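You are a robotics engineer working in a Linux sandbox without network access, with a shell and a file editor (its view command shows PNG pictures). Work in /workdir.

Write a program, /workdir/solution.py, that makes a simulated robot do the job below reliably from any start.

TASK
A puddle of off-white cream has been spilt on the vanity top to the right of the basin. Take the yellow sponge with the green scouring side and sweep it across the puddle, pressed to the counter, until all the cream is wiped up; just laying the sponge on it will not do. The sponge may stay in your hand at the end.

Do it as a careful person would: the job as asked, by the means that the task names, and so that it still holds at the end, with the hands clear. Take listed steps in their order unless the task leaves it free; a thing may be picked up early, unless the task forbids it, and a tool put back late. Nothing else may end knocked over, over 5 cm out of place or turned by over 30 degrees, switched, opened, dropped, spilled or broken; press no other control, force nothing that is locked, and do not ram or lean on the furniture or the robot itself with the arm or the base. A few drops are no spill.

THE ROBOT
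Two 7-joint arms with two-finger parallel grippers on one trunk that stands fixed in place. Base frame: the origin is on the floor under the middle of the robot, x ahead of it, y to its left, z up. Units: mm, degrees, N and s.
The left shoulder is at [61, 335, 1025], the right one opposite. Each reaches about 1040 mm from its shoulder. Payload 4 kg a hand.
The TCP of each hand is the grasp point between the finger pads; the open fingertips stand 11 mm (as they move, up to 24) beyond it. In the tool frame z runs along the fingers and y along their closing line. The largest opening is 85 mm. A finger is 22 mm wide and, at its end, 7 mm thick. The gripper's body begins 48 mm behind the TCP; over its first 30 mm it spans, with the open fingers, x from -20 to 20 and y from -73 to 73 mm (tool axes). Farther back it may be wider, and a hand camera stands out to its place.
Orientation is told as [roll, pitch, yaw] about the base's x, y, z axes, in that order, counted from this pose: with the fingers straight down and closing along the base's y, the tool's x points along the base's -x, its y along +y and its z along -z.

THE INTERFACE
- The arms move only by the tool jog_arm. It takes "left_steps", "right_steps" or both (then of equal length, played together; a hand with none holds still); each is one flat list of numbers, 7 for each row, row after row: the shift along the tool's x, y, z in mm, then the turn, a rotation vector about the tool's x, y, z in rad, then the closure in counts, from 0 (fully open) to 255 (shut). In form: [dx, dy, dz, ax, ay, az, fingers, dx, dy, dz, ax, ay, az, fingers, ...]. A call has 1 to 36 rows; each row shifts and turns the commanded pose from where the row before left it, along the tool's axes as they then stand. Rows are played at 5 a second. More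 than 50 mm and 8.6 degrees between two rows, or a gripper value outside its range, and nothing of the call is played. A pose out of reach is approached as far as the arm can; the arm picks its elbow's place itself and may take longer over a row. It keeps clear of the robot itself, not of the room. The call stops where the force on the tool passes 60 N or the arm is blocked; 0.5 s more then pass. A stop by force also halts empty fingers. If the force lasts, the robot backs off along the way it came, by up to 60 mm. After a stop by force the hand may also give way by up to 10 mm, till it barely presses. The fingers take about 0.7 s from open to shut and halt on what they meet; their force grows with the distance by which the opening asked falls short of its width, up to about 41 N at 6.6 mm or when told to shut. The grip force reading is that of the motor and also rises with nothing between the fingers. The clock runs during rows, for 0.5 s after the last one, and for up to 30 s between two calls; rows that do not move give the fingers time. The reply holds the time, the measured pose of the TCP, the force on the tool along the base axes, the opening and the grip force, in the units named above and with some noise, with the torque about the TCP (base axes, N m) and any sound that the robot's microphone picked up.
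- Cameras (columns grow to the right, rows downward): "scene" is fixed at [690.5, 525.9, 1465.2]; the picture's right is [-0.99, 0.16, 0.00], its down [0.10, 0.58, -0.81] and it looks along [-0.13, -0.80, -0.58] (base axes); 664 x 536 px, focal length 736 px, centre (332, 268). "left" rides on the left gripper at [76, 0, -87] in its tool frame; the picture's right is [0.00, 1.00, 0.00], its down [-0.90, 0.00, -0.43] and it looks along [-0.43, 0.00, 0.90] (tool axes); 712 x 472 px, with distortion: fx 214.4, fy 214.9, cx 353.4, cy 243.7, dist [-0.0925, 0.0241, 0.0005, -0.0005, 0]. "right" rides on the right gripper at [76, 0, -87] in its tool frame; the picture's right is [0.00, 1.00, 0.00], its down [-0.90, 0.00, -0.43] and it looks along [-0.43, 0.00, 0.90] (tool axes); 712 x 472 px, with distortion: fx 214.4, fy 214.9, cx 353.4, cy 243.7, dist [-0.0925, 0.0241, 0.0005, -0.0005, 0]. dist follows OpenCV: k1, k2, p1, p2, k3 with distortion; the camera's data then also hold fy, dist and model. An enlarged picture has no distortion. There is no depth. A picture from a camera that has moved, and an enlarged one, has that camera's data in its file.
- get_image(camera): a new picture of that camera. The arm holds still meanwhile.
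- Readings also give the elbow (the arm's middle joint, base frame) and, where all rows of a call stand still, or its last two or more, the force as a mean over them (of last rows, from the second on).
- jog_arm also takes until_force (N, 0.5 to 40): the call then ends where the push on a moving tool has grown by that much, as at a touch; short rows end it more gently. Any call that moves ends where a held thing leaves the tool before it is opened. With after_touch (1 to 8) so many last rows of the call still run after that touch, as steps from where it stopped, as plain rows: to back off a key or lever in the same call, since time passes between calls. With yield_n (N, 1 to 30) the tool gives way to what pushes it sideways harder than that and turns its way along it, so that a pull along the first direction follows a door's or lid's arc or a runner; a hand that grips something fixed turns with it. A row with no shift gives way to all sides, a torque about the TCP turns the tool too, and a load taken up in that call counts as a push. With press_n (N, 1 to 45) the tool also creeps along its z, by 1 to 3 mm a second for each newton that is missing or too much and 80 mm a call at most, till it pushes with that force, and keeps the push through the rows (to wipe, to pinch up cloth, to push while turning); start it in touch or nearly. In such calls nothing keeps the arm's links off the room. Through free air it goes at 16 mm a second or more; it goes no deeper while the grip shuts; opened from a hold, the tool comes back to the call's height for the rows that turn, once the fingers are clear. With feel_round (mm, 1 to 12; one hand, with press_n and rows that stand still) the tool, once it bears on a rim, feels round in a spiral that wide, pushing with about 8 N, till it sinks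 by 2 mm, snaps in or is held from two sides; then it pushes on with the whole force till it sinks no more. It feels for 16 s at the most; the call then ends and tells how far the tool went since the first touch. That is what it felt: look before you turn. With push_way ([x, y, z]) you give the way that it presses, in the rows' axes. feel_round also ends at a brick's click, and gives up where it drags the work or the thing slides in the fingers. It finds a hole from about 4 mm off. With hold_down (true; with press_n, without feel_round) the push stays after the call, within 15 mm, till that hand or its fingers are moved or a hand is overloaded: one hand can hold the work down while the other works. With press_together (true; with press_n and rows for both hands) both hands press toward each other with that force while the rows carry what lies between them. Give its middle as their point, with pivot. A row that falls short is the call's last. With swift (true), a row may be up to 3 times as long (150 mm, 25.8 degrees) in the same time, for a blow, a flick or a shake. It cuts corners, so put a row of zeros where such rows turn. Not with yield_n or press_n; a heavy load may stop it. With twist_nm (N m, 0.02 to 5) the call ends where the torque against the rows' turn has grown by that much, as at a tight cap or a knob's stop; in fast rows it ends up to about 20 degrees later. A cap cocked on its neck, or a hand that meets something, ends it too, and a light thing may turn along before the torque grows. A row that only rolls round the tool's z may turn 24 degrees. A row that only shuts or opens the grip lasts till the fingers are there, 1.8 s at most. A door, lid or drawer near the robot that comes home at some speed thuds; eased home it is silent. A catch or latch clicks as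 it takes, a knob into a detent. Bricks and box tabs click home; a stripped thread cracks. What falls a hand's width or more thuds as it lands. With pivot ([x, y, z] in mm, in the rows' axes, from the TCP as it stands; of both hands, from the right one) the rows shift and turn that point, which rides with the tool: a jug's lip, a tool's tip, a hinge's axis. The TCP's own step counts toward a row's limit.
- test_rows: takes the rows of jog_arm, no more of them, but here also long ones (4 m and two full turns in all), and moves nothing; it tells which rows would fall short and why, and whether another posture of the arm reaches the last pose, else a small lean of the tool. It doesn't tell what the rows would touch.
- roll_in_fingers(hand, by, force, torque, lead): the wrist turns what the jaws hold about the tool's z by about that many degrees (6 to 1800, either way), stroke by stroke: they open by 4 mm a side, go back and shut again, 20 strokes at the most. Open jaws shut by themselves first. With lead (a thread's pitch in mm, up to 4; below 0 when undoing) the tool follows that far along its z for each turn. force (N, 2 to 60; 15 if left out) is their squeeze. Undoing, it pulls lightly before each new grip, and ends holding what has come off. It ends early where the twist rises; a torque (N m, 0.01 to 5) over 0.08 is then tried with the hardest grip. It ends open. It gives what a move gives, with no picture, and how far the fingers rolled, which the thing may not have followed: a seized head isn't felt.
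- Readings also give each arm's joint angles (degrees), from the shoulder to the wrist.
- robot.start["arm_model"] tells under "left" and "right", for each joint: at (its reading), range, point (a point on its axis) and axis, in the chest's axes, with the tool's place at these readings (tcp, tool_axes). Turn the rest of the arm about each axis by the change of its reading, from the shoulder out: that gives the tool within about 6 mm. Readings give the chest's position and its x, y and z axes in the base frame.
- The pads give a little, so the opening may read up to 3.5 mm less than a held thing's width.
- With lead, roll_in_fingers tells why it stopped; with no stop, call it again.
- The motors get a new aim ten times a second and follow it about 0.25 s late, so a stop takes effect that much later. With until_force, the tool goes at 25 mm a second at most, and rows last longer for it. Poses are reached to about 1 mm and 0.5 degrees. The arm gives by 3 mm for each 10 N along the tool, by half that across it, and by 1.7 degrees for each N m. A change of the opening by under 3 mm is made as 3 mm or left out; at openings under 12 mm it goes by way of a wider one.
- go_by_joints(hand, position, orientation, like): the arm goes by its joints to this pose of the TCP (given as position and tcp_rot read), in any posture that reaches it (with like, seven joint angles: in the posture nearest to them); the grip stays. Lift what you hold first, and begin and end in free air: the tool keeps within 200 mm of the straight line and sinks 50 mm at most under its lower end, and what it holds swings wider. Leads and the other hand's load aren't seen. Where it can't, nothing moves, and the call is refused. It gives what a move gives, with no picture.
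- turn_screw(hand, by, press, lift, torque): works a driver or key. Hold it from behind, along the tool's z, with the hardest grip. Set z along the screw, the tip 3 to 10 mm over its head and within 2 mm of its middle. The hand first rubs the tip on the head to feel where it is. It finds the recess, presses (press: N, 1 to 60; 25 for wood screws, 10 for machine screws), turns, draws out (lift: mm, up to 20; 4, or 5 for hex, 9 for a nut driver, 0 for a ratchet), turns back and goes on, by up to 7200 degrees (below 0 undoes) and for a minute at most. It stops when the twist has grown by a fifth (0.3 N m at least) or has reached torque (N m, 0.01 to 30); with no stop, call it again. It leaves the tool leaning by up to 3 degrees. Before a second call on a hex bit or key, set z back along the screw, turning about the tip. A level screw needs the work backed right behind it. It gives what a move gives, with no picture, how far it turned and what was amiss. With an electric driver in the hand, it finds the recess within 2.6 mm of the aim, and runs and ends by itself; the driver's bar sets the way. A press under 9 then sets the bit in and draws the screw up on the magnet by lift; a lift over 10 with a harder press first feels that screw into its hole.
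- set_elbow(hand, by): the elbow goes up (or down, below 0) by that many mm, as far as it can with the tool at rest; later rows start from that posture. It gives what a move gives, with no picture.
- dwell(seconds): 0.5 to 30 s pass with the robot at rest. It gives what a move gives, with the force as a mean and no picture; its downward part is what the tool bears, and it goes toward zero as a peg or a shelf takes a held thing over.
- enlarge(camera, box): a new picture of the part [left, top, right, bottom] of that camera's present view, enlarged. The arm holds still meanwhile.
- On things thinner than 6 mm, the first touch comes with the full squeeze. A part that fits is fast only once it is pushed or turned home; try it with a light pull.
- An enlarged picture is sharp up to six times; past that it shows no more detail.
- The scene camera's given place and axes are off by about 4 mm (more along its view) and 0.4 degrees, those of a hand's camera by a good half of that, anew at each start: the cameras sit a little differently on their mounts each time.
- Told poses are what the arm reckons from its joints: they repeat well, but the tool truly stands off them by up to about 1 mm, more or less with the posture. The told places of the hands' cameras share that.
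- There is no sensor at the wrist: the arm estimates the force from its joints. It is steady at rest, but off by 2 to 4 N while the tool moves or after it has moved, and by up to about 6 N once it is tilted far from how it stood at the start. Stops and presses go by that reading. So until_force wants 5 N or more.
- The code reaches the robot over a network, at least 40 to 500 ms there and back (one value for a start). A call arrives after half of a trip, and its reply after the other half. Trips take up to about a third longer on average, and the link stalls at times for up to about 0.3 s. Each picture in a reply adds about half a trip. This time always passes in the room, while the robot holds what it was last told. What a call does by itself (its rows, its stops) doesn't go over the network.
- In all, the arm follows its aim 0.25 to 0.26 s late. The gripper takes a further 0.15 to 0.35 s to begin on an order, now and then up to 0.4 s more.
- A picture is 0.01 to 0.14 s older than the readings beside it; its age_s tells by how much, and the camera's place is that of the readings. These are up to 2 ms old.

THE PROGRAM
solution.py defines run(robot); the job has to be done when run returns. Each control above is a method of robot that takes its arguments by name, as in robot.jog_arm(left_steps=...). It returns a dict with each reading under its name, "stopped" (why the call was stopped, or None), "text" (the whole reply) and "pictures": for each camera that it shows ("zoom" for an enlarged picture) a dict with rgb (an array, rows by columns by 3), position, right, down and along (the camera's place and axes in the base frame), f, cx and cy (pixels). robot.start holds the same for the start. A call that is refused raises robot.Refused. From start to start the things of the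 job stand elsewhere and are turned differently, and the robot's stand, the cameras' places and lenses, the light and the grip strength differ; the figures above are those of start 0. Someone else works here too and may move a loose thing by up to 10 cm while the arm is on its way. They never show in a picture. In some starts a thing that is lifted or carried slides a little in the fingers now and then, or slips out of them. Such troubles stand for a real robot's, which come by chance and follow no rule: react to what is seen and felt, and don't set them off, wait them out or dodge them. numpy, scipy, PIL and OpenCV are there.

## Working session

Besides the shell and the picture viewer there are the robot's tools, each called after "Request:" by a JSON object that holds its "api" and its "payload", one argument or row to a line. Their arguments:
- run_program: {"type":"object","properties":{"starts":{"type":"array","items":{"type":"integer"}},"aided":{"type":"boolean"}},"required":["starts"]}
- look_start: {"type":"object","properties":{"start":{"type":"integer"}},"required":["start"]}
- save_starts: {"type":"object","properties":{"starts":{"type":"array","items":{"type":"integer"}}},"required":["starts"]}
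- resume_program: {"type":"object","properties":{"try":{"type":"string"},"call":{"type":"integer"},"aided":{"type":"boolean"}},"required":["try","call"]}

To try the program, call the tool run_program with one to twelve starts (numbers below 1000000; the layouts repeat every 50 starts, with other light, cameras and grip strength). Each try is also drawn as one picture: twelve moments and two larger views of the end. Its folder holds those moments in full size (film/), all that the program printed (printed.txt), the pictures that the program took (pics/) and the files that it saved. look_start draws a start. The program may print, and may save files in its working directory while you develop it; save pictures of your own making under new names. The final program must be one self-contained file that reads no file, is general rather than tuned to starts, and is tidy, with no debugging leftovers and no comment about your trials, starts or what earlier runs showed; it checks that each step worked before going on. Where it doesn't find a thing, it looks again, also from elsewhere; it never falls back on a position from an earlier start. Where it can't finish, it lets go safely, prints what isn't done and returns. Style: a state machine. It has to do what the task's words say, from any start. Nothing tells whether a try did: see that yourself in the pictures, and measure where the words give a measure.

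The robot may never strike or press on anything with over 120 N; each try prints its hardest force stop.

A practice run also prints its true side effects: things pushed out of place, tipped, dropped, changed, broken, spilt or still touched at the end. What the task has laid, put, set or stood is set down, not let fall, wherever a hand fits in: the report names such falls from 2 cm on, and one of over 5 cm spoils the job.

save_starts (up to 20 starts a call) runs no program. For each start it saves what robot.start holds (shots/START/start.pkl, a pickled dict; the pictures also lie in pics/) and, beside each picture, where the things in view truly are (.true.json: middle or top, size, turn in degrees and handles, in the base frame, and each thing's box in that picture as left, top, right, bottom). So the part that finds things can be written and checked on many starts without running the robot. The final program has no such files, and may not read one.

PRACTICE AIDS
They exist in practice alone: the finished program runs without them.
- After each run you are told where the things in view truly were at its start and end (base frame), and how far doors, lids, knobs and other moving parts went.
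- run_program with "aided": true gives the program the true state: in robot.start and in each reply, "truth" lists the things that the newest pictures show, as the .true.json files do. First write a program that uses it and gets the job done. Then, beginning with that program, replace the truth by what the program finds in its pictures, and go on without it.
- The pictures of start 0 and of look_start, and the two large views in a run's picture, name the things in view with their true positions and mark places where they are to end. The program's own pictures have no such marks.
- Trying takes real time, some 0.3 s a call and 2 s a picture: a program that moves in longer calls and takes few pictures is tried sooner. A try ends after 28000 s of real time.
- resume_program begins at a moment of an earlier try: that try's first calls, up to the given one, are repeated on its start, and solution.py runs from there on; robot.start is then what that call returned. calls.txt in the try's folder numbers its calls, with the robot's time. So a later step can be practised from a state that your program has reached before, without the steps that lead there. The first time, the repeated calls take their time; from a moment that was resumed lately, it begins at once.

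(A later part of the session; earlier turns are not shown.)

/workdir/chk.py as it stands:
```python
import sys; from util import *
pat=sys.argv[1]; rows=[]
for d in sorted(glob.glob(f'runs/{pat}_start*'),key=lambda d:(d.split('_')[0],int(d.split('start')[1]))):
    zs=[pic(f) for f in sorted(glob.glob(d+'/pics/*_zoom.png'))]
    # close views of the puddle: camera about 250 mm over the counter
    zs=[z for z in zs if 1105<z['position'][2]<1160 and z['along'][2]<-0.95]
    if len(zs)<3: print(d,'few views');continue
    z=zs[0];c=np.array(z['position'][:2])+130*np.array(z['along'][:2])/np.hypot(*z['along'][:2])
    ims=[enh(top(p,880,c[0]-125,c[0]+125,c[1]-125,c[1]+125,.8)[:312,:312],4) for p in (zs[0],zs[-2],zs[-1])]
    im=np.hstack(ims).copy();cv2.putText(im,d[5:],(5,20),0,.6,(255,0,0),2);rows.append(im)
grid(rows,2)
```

Request:
{"api": "run_program", "payload": {
  "starts": [1,3,4,5,6,8,9,10,11,16,17,18]
}}

```text
start 1: the program ran to its end; ended at 77 s after 44 calls; force stops 0; side effects: none; picture: runs/010_start1/film.png
truly, at the start (base frame, mm): sponge middle [746.0, -50.0, 896.0]; mirror cord middle [741.0, -367.0, 887.0]; night light middle [679.0, -532.0, 1218.0], turned 180.0 degrees; makeup mirror head middle [838.0, -308.0, 1173.0], turned to 37.0 degrees (shut -20.0, open 200.0); mirror light knob middle [809.0, -265.0, 918.0], turned to 0.0 degrees (shut 0.0, open 90.0)
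truly, at the end (base frame, mm): sponge middle [812.0, -27.0, 896.0]; pink lotion spray button middle [988.0, -64.0, 1006.0], slid to -0.0 (shut 0.0, open 5.0); pink lotion cap middle [988.0, -64.0, 998.0], turned -96.0 degrees; pink lotion bottle middle [988.0, -64.0, 937.0], turned -96.0 degrees; black body mist spray button middle [1043.0, -10.0, 1068.0], slid to -0.0 (shut 0.0, open 5.0); black body mist bottle middle [1043.0, -10.0, 968.0], turned -102.0 degrees; black body mist cap middle [1043.0, -10.0, 1062.0], turned -102.0 degrees; night light middle [679.0, -532.0, 1218.0], turned 180.0 degrees; paper towel roll middle [935.0, -150.0, 1021.0], turned 110.0 degrees; mouthwash bottle middle [1128.0, 69.0, 1009.0], turned -104.0 degrees; brow gel bottle middle [1072.0, -65.0, 927.0], turned -90.0 degrees; roll-on perfume cap middle [1055.0, -117.0, 983.0], turned -90.0 degrees; roll-on perfume bottle middle [1055.0, -117.0, 929.0], turned -90.0 degrees; purple body mist bottle middle [1138.0, -13.0, 957.0], turned -60.0 degrees
truly, parts that move: makeup mirror head turns from -20 (shut) to 200 (open) degrees: 37 at the start, 37 to 37 on the way, 37 at the end; mirror light knob turns from 0 (shut) to 90 (open) degrees: 0 at the start, 0 to 0 on the way, 0 at the end; pink lotion spray button slides from 0 (shut) to 5 (open) mm: -0 at the start, -0 to -0 on the way, -0 at the end; black body mist spray button slides from 0 (shut) to 5 (open) mm: -0 at the start, -0 to -0 on the way, -0 at the end; cold tap lever turns from 0 (shut) to 75 (open) degrees: 0 at the start, 0 to 0 on the way, 0 at the end; eye wash box flap turns from 0 (shut) to 160 (open) degrees: -0 at the start, -0 to -0 on the way, -0 at the end; right vanity drawer slides from 0 (shut) to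 360 (open) mm: 0 at the start, 0 to 0 on the way, 0 at the end
Done: the cream is wiped up and the sponge lies on the counter.

start 3: the program ran to its end; ended at 76 s after 45 calls; force stops 0; side effects: none; picture: runs/010_start3/film.png
truly, at the start (base frame, mm): sponge middle [623.0, -52.0, 896.0]; mirror light knob middle [709.0, -265.0, 918.0], turned to 0.0 degrees (shut 0.0, open 90.0); mirror cord middle [641.0, -367.0, 887.0]; makeup mirror head middle [738.0, -308.0, 1173.0], turned to 37.0 degrees (shut -20.0, open 200.0); makeup mirror middle [738.0, -308.0, 1030.0], turned -146.0 degrees; paper towel roll middle [835.0, -150.0, 1021.0], turned 110.0 degrees; tissue box middle [666.0, -480.0, 936.0], turned -90.0 degrees
truly, at the end (base frame, mm): sponge middle [713.0, -25.0, 896.0]; pink lotion cap middle [888.0, -64.0, 998.0], turned -96.0 degrees; pink lotion bottle middle [888.0, -64.0, 937.0], turned -96.0 degrees; makeup mirror head middle [738.0, -308.0, 1173.0], turned to 37.0 degrees (shut -20.0, open 200.0); black body mist bottle middle [943.0, -10.0, 968.0], turned -102.0 degrees; mirror cord middle [641.0, -367.0, 887.0]; paper towel roll middle [835.0, -150.0, 1021.0], turned 110.0 degrees; tissue box middle [666.0, -480.0, 936.0], turned -90.0 degrees; mouthwash bottle middle [1028.0, 69.0, 1009.0], turned -104.0 degrees; mirror light knob middle [709.0, -265.0, 918.0], turned to 0.0 degrees (shut 0.0, open 90.0); brow gel bottle middle [972.0, -65.0, 927.0], turned -90.0 degrees; mouthwash cap middle [1028.0, 69.0, 1128.0], turned -104.0 degrees; makeup mirror middle [738.0, -308.0, 1030.0], turned -146.0 degrees; roll-on perfume bottle middle [955.0, -117.0, 929.0], turned -90.0 degrees; purple body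 mist bottle middle [1038.0, -13.0, 957.0], turned -60.0 degrees
truly, parts that move: mirror light knob turns from 0 (shut) to 90 (open) degrees: 0 at the start, 0 to 0 on the way, 0 at the end; makeup mirror head turns from -20 (shut) to 200 (open) degrees: 37 at the start, 37 to 37 on the way, 37 at the end; pink lotion spray button slides from 0 (shut) to 5 (open) mm: -0 at the start, -0 to -0 on the way, -0 at the end; cold tap lever turns from 0 (shut) to 75 (open) degrees: 0 at the start, 0 to 0 on the way, 0 at the end; right vanity drawer slides from 0 (shut) to 360 (open) mm: 0 at the start, 0 to 0 on the way, 0 at the end; eye wash box flap turns from 0 (shut) to 160 (open) degrees: -0 at the start, -0 to -0 on the way, -0 at the end; hot tap lever turns from 0 (shut) to 75 (open) degrees: 0 at the start, 0 to 0 on the way, 0 at the end
Done: the cream is wiped up and the sponge lies on the counter.

start 4: the program ran to its end; ended at 68 s after 45 calls; force stops 0; side effects: none; picture: runs/010_start4/film.png
truly, at the start (base frame, mm): sponge middle [672.0, -94.0, 896.0]; makeup mirror head middle [788.0, -358.0, 1173.0], turned to 37.0 degrees (shut -20.0, open 200.0); mirror light knob middle [759.0, -315.0, 918.0], turned to 0.0 degrees (shut 0.0, open 90.0); mirror cord middle [691.0, -417.0, 887.0]
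truly, at the end (base frame, mm): sponge middle [760.0, -77.0, 896.0]; pink lotion cap middle [938.0, -114.0, 998.0], turned -96.0 degrees; pink lotion bottle middle [938.0, -114.0, 937.0], turned -96.0 degrees; black body mist bottle middle [993.0, -60.0, 968.0], turned -102.0 degrees; paper towel roll middle [885.0, -200.0, 1021.0], turned 110.0 degrees; mouthwash bottle middle [1078.0, 19.0, 1009.0], turned -104.0 degrees; makeup mirror head middle [788.0, -358.0, 1173.0], turned to 37.0 degrees (shut -20.0, open 200.0); brow gel bottle middle [1022.0, -115.0, 927.0], turned -90.0 degrees; mirror cord middle [691.0, -417.0, 887.0]; roll-on perfume bottle middle [1005.0, -167.0, 929.0], turned -90.0 degrees; purple body mist bottle middle [1088.0, -63.0, 957.0], turned -60.0 degrees; cold tap lever middle [1052.0, 386.0, 949.0], turned to 0.0 degrees (shut 0.0, open 75.0); tissue box middle [716.0, -530.0, 936.0], turned -90.0 degrees
truly, parts that move: makeup mirror head turns from -20 (shut) to 200 (open) degrees: 37 at the start, 37 to 37 on the way, 37 at the end; mirror light knob turns from 0 (shut) to 90 (open) degrees: 0 at the start, 0 to 0 on the way, 0 at the end; pink lotion spray button slides from 0 (shut) to 5 (open) mm: -0 at the start, -0 to -0 on the way, -0 at the end; cold tap lever turns from 0 (shut) to 75 (open) degrees: 0 at the start, 0 to 0 on the way, 0 at the end; right vanity drawer slides from 0 (shut) to 360 (open) mm: 0 at the start, 0 to 0 on the way, 0 at the end
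Done: the cream is wiped up and the sponge lies on the counter.

start 5: the program ran to its end; ended at 83 s after 45 calls; force stops 0; side effects: none; picture: runs/010_start5/film.png
truly, at the start (base frame, mm): sponge middle [791.0, -76.0, 896.0]
truly, at the end (base frame, mm): sponge middle [810.0, -74.0, 896.0]; pink lotion spray button middle [988.0, -114.0, 1006.0], slid to -0.0 (shut 0.0, open 5.0); pink lotion cap middle [988.0, -114.0, 998.0], turned -96.0 degrees; pink lotion bottle middle [988.0, -114.0, 937.0], turned -96.0 degrees; black body mist spray button middle [1043.0, -60.0, 1068.0], slid to -0.0 (shut 0.0, open 5.0); black body mist cap middle [1043.0, -60.0, 1062.0], turned -102.0 degrees; black body mist bottle middle [1043.0, -60.0, 968.0], turned -102.0 degrees; paper towel roll middle [935.0, -200.0, 1021.0], turned 110.0 degrees; night light middle [679.0, -582.0, 1218.0], turned 180.0 degrees; mouthwash bottle middle [1128.0, 19.0, 1009.0], turned -104.0 degrees; brow gel cap middle [1072.0, -115.0, 975.0], turned -90.0 degrees; brow gel bottle middle [1072.0, -115.0, 927.0], turned -90.0 degrees; roll-on perfume cap middle [1055.0, -167.0, 983.0], turned -90.0 degrees; roll-on perfume bottle middle [1055.0, -167.0, 929.0], turned -90.0 degrees; purple body mist bottle middle [1138.0, -63.0, 957.0], turned -60.0 degrees
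truly, parts that move: pink lotion spray button slides from 0 (shut) to 5 (open) mm: -0 at the start, -0 to -0 on the way, -0 at the end; black body mist spray button slides from 0 (shut) to 5 (open) mm: -0 at the start, -0 to -0 on the way, -0 at the end; mirror light knob turns from 0 (shut) to 90 (open) degrees: 0 at the start, 0 to 0 on the way, 0 at the end; cold tap lever turns from 0 (shut) to 75 (open) degrees: 0 at the start, 0 to 0 on the way, 0 at the end; right vanity drawer slides from 0 (shut) to 360 (open) mm: 0 at the start, 0 to 0 on the way, 0 at the end; eye wash box flap turns from 0 (shut) to 160 (open) degrees: -0 at the start, -0 to -0 on the way, -0 at the end
Done: the cream is wiped up and the sponge lies on the counter.

start 6: the program ran to its end; ended at 74 s after 45 calls; force stops 0; side effects: none; picture: runs/010_start6/film.png
truly, at the start (base frame, mm): sponge middle [720.0, -93.0, 896.0]; makeup mirror head middle [788.0, -358.0, 1173.0], turned to 37.0 degrees (shut -20.0, open 200.0); mirror cord middle [691.0, -417.0, 887.0]; mirror light knob middle [759.0, -315.0, 918.0], turned to 0.0 degrees (shut 0.0, open 90.0)
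truly, at the end (base frame, mm): sponge middle [762.0, -74.0, 896.0]; pink lotion spray button middle [938.0, -114.0, 1006.0], slid to -0.0 (shut 0.0, open 5.0); pink lotion cap middle [938.0, -114.0, 998.0], turned -96.0 degrees; pink lotion bottle middle [938.0, -114.0, 937.0], turned -96.0 degrees; black body mist bottle middle [993.0, -60.0, 968.0], turned -102.0 degrees; paper towel roll middle [885.0, -200.0, 1021.0], turned 110.0 degrees; mouthwash bottle middle [1078.0, 19.0, 1009.0], turned -104.0 degrees; brow gel cap middle [1022.0, -115.0, 975.0], turned -90.0 degrees; brow gel bottle middle [1022.0, -115.0, 927.0], turned -90.0 degrees; mirror cord middle [691.0, -417.0, 887.0]; roll-on perfume bottle middle [1005.0, -167.0, 929.0], turned -90.0 degrees; purple body mist cap middle [1088.0, -63.0, 1040.0], turned -60.0 degrees; purple body mist bottle middle [1088.0, -63.0, 957.0], turned -60.0 degrees; cold tap lever middle [1052.0, 386.0, 949.0], turned to 0.0 degrees (shut 0.0, open 75.0)
truly, parts that move: makeup mirror head turns from -20 (shut) to 200 (open) degrees: 37 at the start, 37 to 37 on the way, 37 at the end; mirror light knob turns from 0 (shut) to 90 (open) degrees: 0 at the start, 0 to 0 on the way, 0 at the end; pink lotion spray button slides from 0 (shut) to 5 (open) mm: -0 at the start, -0 to -0 on the way, -0 at the end; cold tap lever turns from 0 (shut) to 75 (open) degrees: 0 at the start, 0 to 0 on the way, 0 at the end; right vanity drawer slides from 0 (shut) to 360 (open) mm: 0 at the start, 0 to 0 on the way, 0 at the end
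Done: the cream is wiped up and the sponge lies on the counter.

start 8: the program ran to its end; ended at 86 s after 45 calls; force stops 0; side effects: none; picture: runs/010_start8/film.png
truly, at the start (base frame, mm): sponge middle [879.0, -9.0, 896.0]; mirror cord middle [741.0, -367.0, 887.0]; mirror light knob middle [809.0, -265.0, 918.0], turned to 0.0 degrees (shut 0.0, open 90.0); makeup mirror head middle [838.0, -308.0, 1173.0], turned to 37.0 degrees (shut -20.0, open 200.0); night light switch middle [684.0, -511.0, 1178.0], slid to 0.0 (shut 0.0, open 10.0)
truly, at the end (base frame, mm): sponge middle [812.0, -27.0, 896.0]; pink lotion spray button middle [988.0, -64.0, 1006.0], slid to -0.0 (shut 0.0, open 5.0); pink lotion cap middle [988.0, -64.0, 998.0], turned -96.0 degrees; night light switch middle [684.0, -511.0, 1178.0], slid to 0.0 (shut 0.0, open 10.0); pink lotion bottle middle [988.0, -64.0, 937.0], turned -96.0 degrees; night light middle [679.0, -532.0, 1218.0], turned 180.0 degrees; black body mist bottle middle [1043.0, -10.0, 968.0], turned -102.0 degrees; paper towel roll middle [935.0, -150.0, 1021.0], turned 110.0 degrees; mouthwash bottle middle [1128.0, 69.0, 1009.0], turned -104.0 degrees; brow gel bottle middle [1072.0, -65.0, 927.0], turned -90.0 degrees; roll-on perfume cap middle [1055.0, -117.0, 983.0], turned -90.0 degrees; roll-on perfume bottle middle [1055.0, -117.0, 929.0], turned -90.0 degrees
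truly, parts that move: mirror light knob turns from 0 (shut) to 90 (open) degrees: 0 at the start, 0 to 0 on the way, 0 at the end; makeup mirror head turns from -20 (shut) to 200 (open) degrees: 37 at the start, 37 to 37 on the way, 37 at the end; night light switch slides from 0 (shut) to 10 (open) mm: 0 at the start, 0 to 0 on the way, 0 at the end; pink lotion spray button slides from 0 (shut) to 5 (open) mm: -0 at the start, -0 to -0 on the way, -0 at the end; hair mist spray button slides from 0 (shut) to 5 (open) mm: -0 at the start, -0 to -0 on the way, -0 at the end; cold tap lever turns from 0 (shut) to 75 (open) degrees: 0 at the start, 0 to 0 on the way, 0 at the end; right vanity drawer slides from 0 (shut) to 360 (open) mm: 0 at the start, 0 to 0 on the way, 0 at the end
Done: the cream is wiped up and the sponge lies on the counter.

start 9: the program ran to its end; ended at 86 s after 44 calls; force stops 0; side effects: none; picture: runs/010_start9/film.png
truly, at the start (base frame, mm): sponge middle [671.0, 61.0, 896.0]
truly, at the end (base frame, mm): sponge middle [770.0, 25.0, 896.0]; pink lotion bottle middle [938.0, -14.0, 937.0], turned -96.0 degrees; black body mist bottle middle [993.0, 40.0, 968.0], turned -102.0 degrees; black body mist cap middle [993.0, 40.0, 1062.0], turned -102.0 degrees; paper towel roll middle [885.0, -100.0, 1021.0], turned 110.0 degrees; mirror cord middle [691.0, -317.0, 887.0]; makeup mirror head middle [788.0, -258.0, 1173.0], turned to 37.0 degrees (shut -20.0, open 200.0); tissue box middle [716.0, -430.0, 936.0], turned -90.0 degrees; mouthwash bottle middle [1078.0, 119.0, 1009.0], turned -104.0 degrees; brow gel bottle middle [1022.0, -15.0, 927.0], turned -90.0 degrees; mouthwash cap middle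 [1078.0, 119.0, 1128.0], turned -104.0 degrees; roll-on perfume bottle middle [1005.0, -67.0, 929.0], turned -90.0 degrees
truly, parts that move: makeup mirror head turns from -20 (shut) to 200 (open) degrees: 37 at the start, 37 to 37 on the way, 37 at the end; mirror light knob turns from 0 (shut) to 90 (open) degrees: 0 at the start, 0 to 0 on the way, 0 at the end; pink lotion spray button slides from 0 (shut) to 5 (open) mm: -0 at the start, -0 to -0 on the way, -0 at the end; cold tap lever turns from 0 (shut) to 75 (open) degrees: 0 at the start, 0 to 0 on the way, 0 at the end; right vanity drawer slides from 0 (shut) to 360 (open) mm: 0 at the start, 0 to 0 on the way, 0 at the end
Done: the cream is wiped up and the sponge lies on the counter.

start 10: the program ran to its end; ended at 87 s after 43 calls; force stops 0; side effects: none; picture: runs/010_start10/film.png
truly, at the start (base frame, mm): sponge middle [747.0, 43.0, 896.0]; makeup mirror head middle [788.0, -258.0, 1173.0], turned to 37.0 degrees (shut -20.0, open 200.0); mirror light knob middle [759.0, -215.0, 918.0], turned to 0.0 degrees (shut 0.0, open 90.0); mirror cord middle [691.0, -317.0, 887.0]; makeup mirror middle [788.0, -258.0, 1030.0], turned -146.0 degrees; paper towel roll middle [885.0, -100.0, 1021.0], turned 110.0 degrees
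truly, at the end (base frame, mm): sponge middle [768.0, 22.0, 896.0]; pink lotion cap middle [938.0, -14.0, 998.0], turned -96.0 degrees; pink lotion bottle middle [938.0, -14.0, 937.0], turned -96.0 degrees; black body mist cap middle [993.0, 40.0, 1062.0], turned -102.0 degrees; black body mist bottle middle [993.0, 40.0, 968.0], turned -102.0 degrees; paper towel roll middle [885.0, -100.0, 1021.0], turned 110.0 degrees; mirror cord middle [691.0, -317.0, 887.0]; tissue box middle [716.0, -430.0, 936.0], turned -90.0 degrees; makeup mirror head middle [788.0, -258.0, 1173.0], turned to 37.0 degrees (shut -20.0, open 200.0); mouthwash bottle middle [1078.0, 119.0, 1009.0], turned -104.0 degrees; brow gel bottle middle [1022.0, -15.0, 927.0], turned -90.0 degrees; mouthwash cap middle [1078.0, 119.0, 1128.0], turned -104.0 degrees; roll-on perfume bottle middle [1005.0, -67.0, 929.0], turned -90.0 degrees
truly, parts that move: makeup mirror head turns from -20 (shut) to 200 (open) degrees: 37 at the start, 37 to 37 on the way, 37 at the end; mirror light knob turns from 0 (shut) to 90 (open) degrees: 0 at the start, 0 to 0 on the way, 0 at the end; pink lotion spray button slides from 0 (shut) to 5 (open) mm: -0 at the start, -0 to -0 on the way, -0 at the end; cold tap lever turns from 0 (shut) to 75 (open) degrees: 0 at the start, 0 to 0 on the way, 0 at the end; eye wash box flap turns from 0 (shut) to 160 (open) degrees: -0 at the start, -0 to -0 on the way, -0 at the end; right vanity drawer slides from 0 (shut) to 360 (open) mm: 0 at the start, 0 to 0 on the way, 0 at the end; hot tap lever turns from 0 (shut) to 75 (open) degrees: 0 at the start, 0 to 0 on the way, 0 at the end
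Done: the cream is wiped up and the sponge lies on the counter.

start 11: the program ran to its end; ended at 82 s after 42 calls; force stops 0; side effects: none; picture: runs/010_start11/film.png
truly, at the start (base frame, mm): sponge middle [679.0, -15.0, 896.0]; night light switch middle [634.0, -461.0, 1178.0], slid to 0.0 (shut 0.0, open 10.0); makeup mirror head middle [788.0, -258.0, 1173.0], turned to 37.0 degrees (shut -20.0, open 200.0); night light middle [629.0, -482.0, 1218.0], turned 180.0 degrees; mirror cord middle [691.0, -317.0, 887.0]; mirror light knob middle [759.0, -215.0, 918.0], turned to 0.0 degrees (shut 0.0, open 90.0); makeup mirror middle [788.0, -258.0, 1030.0], turned -146.0 degrees; tissue box middle [716.0, -430.0, 936.0], turned -90.0 degrees
truly, at the end (base frame, mm): sponge middle [767.0, 25.0, 896.0]; night light switch middle [634.0, -461.0, 1178.0], slid to 0.0 (shut 0.0, open 10.0); night light middle [629.0, -482.0, 1218.0], turned 180.0 degrees; pink lotion cap middle [938.0, -14.0, 998.0], turned -96.0 degrees; pink lotion bottle middle [938.0, -14.0, 937.0], turned -96.0 degrees; black body mist cap middle [993.0, 40.0, 1062.0], turned -102.0 degrees; black body mist bottle middle [993.0, 40.0, 968.0], turned -102.0 degrees; paper towel roll middle [885.0, -100.0, 1021.0], turned 110.0 degrees; mouthwash bottle middle [1078.0, 119.0, 1009.0], turned -104.0 degrees; mirror cord middle [691.0, -317.0, 887.0]; tissue box middle [716.0, -430.0, 936.0], turned -90.0 degrees; makeup mirror head middle [788.0, -258.0, 1173.0], turned to 37.0 degrees (shut -20.0, open 200.0); brow gel bottle middle [1022.0, -15.0, 927.0], turned -90.0 degrees; mouthwash cap middle [1078.0, 119.0, 1128.0], turned -104.0 degrees; roll-on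 perfume bottle middle [1005.0, -67.0, 929.0], turned -90.0 degrees; mirror light knob middle [759.0, -215.0, 918.0], turned to 0.0 degrees (shut 0.0, open 90.0)
truly, parts that move: night light switch slides from 0 (shut) to 10 (open) mm: 0 at the start, 0 to 0 on the way, 0 at the end; makeup mirror head turns from -20 (shut) to 200 (open) degrees: 37 at the start, 37 to 37 on the way, 37 at the end; mirror light knob turns from 0 (shut) to 90 (open) degrees: 0 at the start, 0 to 0 on the way, 0 at the end; pink lotion spray button slides from 0 (shut) to 5 (open) mm: -0 at the start, -0 to -0 on the way, -0 at the end; cold tap lever turns from 0 (shut) to 75 (open) degrees: 0 at the start, 0 to 0 on the way, 0 at the end; right vanity drawer slides from 0 (shut) to 360 (open) mm: 0 at the start, 0 to 0 on the way, 0 at the end; hot tap lever turns from 0 (shut) to 75 (open) degrees: 0 at the start, 0 to 0 on the way, 0 at the end
Done: the cream is wiped up and the sponge lies on the counter.

start 16: the program ran to its end; ended at 75 s after 44 calls; force stops 0; side effects: none; picture: runs/010_start16/film.png
truly, at the start (base frame, mm): sponge middle [807.0, -32.0, 896.0]
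truly, at the end (base frame, mm): sponge middle [764.0, -28.0, 896.0]; pink lotion cap middle [938.0, -64.0, 998.0], turned -96.0 degrees; pink lotion bottle middle [938.0, -64.0, 937.0], turned -96.0 degrees; black body mist bottle middle [993.0, -10.0, 968.0], turned -102.0 degrees; paper towel roll middle [885.0, -150.0, 1021.0], turned 110.0 degrees; makeup mirror head middle [788.0, -308.0, 1173.0], turned to 37.0 degrees (shut -20.0, open 200.0); mouthwash bottle middle [1078.0, 69.0, 1009.0], turned -104.0 degrees; mirror cord middle [691.0, -367.0, 887.0]; brow gel bottle middle [1022.0, -65.0, 927.0], turned -90.0 degrees; tissue box middle [716.0, -480.0, 936.0], turned -90.0 degrees; roll-on perfume bottle middle [1005.0, -117.0, 929.0], turned -90.0 degrees; purple body mist bottle middle [1088.0, -13.0, 957.0], turned -60.0 degrees
truly, parts that move: makeup mirror head turns from -20 (shut) to 200 (open) degrees: 37 at the start, 37 to 37 on the way, 37 at the end; pink lotion spray button slides from 0 (shut) to 5 (open) mm: -0 at the start, -0 to -0 on the way, -0 at the end; mirror light knob turns from 0 (shut) to 90 (open) degrees: 0 at the start, 0 to 0 on the way, 0 at the end; cold tap lever turns from 0 (shut) to 75 (open) degrees: 0 at the start, 0 to 0 on the way, 0 at the end; right vanity drawer slides from 0 (shut) to 360 (open) mm: 0 at the start, 0 to 0 on the way, 0 at the end
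Done: the cream is wiped up and the sponge lies on the counter.

start 17: the program ran to its end; ended at 91 s after 44 calls; force stops 0; side effects: none; picture: runs/010_start17/film.png
truly, at the start (base frame, mm): sponge middle [636.0, -58.0, 896.0]; makeup mirror head middle [738.0, -358.0, 1173.0], turned to 37.0 degrees (shut -20.0, open 200.0); mirror light knob middle [709.0, -315.0, 918.0], turned to 0.0 degrees (shut 0.0, open 90.0); mirror cord middle [641.0, -417.0, 887.0]; makeup mirror middle [738.0, -358.0, 1030.0], turned -146.0 degrees; tissue box middle [666.0, -530.0, 936.0], turned -90.0 degrees; paper towel roll middle [835.0, -200.0, 1021.0], turned 110.0 degrees
truly, at the end (base frame, mm): sponge middle [708.0, -75.0, 896.0]; pink lotion cap middle [888.0, -114.0, 998.0], turned -96.0 degrees; pink lotion bottle middle [888.0, -114.0, 937.0], turned -96.0 degrees; makeup mirror head middle [738.0, -358.0, 1173.0], turned to 37.0 degrees (shut -20.0, open 200.0); black body mist bottle middle [943.0, -60.0, 968.0], turned -102.0 degrees; paper towel roll middle [835.0, -200.0, 1021.0], turned 110.0 degrees; mirror cord middle [641.0, -417.0, 887.0]; mouthwash bottle middle [1028.0, 19.0, 1009.0], turned -104.0 degrees; mirror light knob middle [709.0, -315.0, 918.0], turned to 0.0 degrees (shut 0.0, open 90.0); tissue box middle [666.0, -530.0, 936.0], turned -90.0 degrees; brow gel bottle middle [972.0, -115.0, 927.0], turned -90.0 degrees; makeup mirror middle [738.0, -358.0, 1030.0], turned -146.0 degrees; roll-on perfume bottle middle [955.0, -167.0, 929.0], turned -90.0 degrees; cold tap lever middle [1002.0, 386.0, 949.0], turned to 0.0 degrees (shut 0.0, open 75.0); purple body mist bottle middle [1038.0, -63.0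, 957.0], turned -60.0 degrees
truly, parts that move: makeup mirror head turns from -20 (shut) to 200 (open) degrees: 37 at the start, 37 to 37 on the way, 37 at the end; mirror light knob turns from 0 (shut) to 90 (open) degrees: 0 at the start, 0 to 0 on the way, 0 at the end; pink lotion spray button slides from 0 (shut) to 5 (open) mm: -0 at the start, -0 to -0 on the way, -0 at the end; cold tap lever turns from 0 (shut) to 75 (open) degrees: 0 at the start, 0 to 0 on the way, 0 at the end; right vanity drawer slides from 0 (shut) to 360 (open) mm: 0 at the start, 0 to 0 on the way, 0 at the end; hot tap lever turns from 0 (shut) to 75 (open) degrees: 0 at the start, 0 to 0 on the way, 0 at the end
Done: the cream is wiped up and the sponge lies on the counter.

start 18: the program ran to its end; ended at 69 s after 44 calls; force stops 0; side effects: none; picture: runs/010_start18/film.png
truly, at the start (base frame, mm): sponge middle [750.0, -10.0, 896.0]; makeup mirror head middle [788.0, -258.0, 1173.0], turned to 37.0 degrees (shut -20.0, open 200.0); mirror light knob middle [759.0, -215.0, 918.0], turned to 0.0 degrees (shut 0.0, open 90.0); mirror cord middle [691.0, -317.0, 887.0]; makeup mirror middle [788.0, -258.0, 1030.0], turned -146.0 degrees; tissue box middle [716.0, -430.0, 936.0], turned -90.0 degrees
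truly, at the end (base frame, mm): sponge middle [765.0, 23.0, 896.0]; pink lotion bottle middle [938.0, -14.0, 937.0], turned -96.0 degrees; black body mist spray button middle [993.0, 40.0, 1068.0], slid to -0.0 (shut 0.0, open 5.0); black body mist cap middle [993.0, 40.0, 1062.0], turned -102.0 degrees; black body mist bottle middle [993.0, 40.0, 968.0], turned -102.0 degrees; paper towel roll middle [885.0, -100.0, 1021.0], turned 110.0 degrees; mirror cord middle [691.0, -317.0, 887.0]; mouthwash bottle middle [1078.0, 119.0, 1009.0], turned -104.0 degrees; tissue box middle [716.0, -430.0, 936.0], turned -90.0 degrees; makeup mirror head middle [788.0, -258.0, 1173.0], turned to 37.0 degrees (shut -20.0, open 200.0); brow gel bottle middle [1022.0, -15.0, 927.0], turned -90.0 degrees; mouthwash cap middle [1078.0, 119.0, 1128.0], turned -104.0 degrees; roll-on perfume bottle middle [1005.0, -67.0, 929.0], turned -90.0 degrees
truly, parts that move: makeup mirror head turns from -20 (shut) to 200 (open) degrees: 37 at the start, 37 to 37 on the way, 37 at the end; mirror light knob turns from 0 (shut) to 90 (open) degrees: 0 at the start, 0 to 0 on the way, 0 at the end; pink lotion spray button slides from 0 (shut) to 5 (open) mm: -0 at the start, -0 to -0 on the way, -0 at the end; cold tap lever turns from 0 (shut) to 75 (open) degrees: 0 at the start, 0 to 0 on the way, 0 at the end; hair mist spray button slides from 0 (shut) to 5 (open) mm: -0 at the start, -0 to -0 on the way, -0 at the end; right vanity drawer slides from 0 (shut) to 360 (open) mm: 0 at the start, 0 to 0 on the way, 0 at the end; black body mist spray button slides from 0 (shut) to 5 (open) mm: -0 at the start, -0 to -0 on the way, -0 at the end
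Done: the cream is wiped up and the sponge lies on the counter.
```

```bash
cd /workdir; python3 summ.py 010; python3 chk.py 010
```

```text
010_start1 SCFaGWI minz 911.4 ff 4.9 elbow 1143.0 j3 -63.0 13.0 ['[744.8 -51.5] 913.3 -86.5 counter 880.5 grasp (-86, 45) '] 
010_start3 SCFaGWI minz 910.2 ff 5.6 elbow 1290.0 j3 -50.0 49.0 ['[626.3 -52.4] 909.0 7.7 counter 880.4 grasp (8, 45) '] 
010_start4 SCFaGWI minz 910.7 ff 4.9 elbow 1272.0 j3 -58.0 11.0 ['[672.4 -99.3] 909.7 -36.8 counter 879.8 grasp (-37, 45) '] 
010_start5 SCFaGWI minz 911.1 ff 5.6 elbow 1235.0 j3 -44.0 17.0 ['[792.9 -76.4] 911.2 -7.6 counter 880.9 grasp (-8, 45) '] 
010_start6 SCFaGWI minz 907.8 ff 5.6 elbow 1252.0 j3 -61.0 10.0 ['[718.7 -93.1] 914.4 -53.7 counter 879.8 grasp (-54, 45) '] 
010_start8 SCFaGWI minz 908.6 ff 5.9 elbow 1191.0 j3 -46.0 14.0 ['[879.9 -10.8] 913.2 0.6 counter 880.5 grasp (1, 45) '] 
010_start9 SCFaGWI minz 910.4 ff 5.1 elbow 1301.0 j3 -56.0 31.0 ['[671.5  60.7] 914.3 -6.2 counter 880.4 grasp (-6, 45) '] 
010_start10 SCFaGWI minz 911.1 ff 5.4 elbow 1299.0 j3 -50.0 34.0 ['[746.2  45.3] 909.2 1.8 counter 880.4 grasp (2, 45) '] 
010_start11 SCFaGWI minz 913.8 ff 4.7 elbow 1298.0 j3 -37.0 26.0 ['[679.6 -16. ] 908.2 -23.3 counter 880.3 grasp (-23, 45) '] 
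010_start16 SCFaGWI minz 909.6 ff 5.5 elbow 1253.0 j3 -40.0 29.0 ['[807.1 -33.9] 909.9 -5.7 counter 880.1 grasp (-6, 45) '] 
010_start17 SCFaGWI minz 911.6 ff 5.5 elbow 1255.0 j3 -39.0 60.0 ['[633.4 -56.2] 911.0 13.4 counter 881.0 grasp (13, 45) '] 
010_start18 SCFaGWI minz 908.3 ff 5.8 elbow 1174.0 j3 -72.0 13.0 ['[749.2  -8. ] 913.6 -67.3 counter 879.5 grasp (-67, 45) '] 
```

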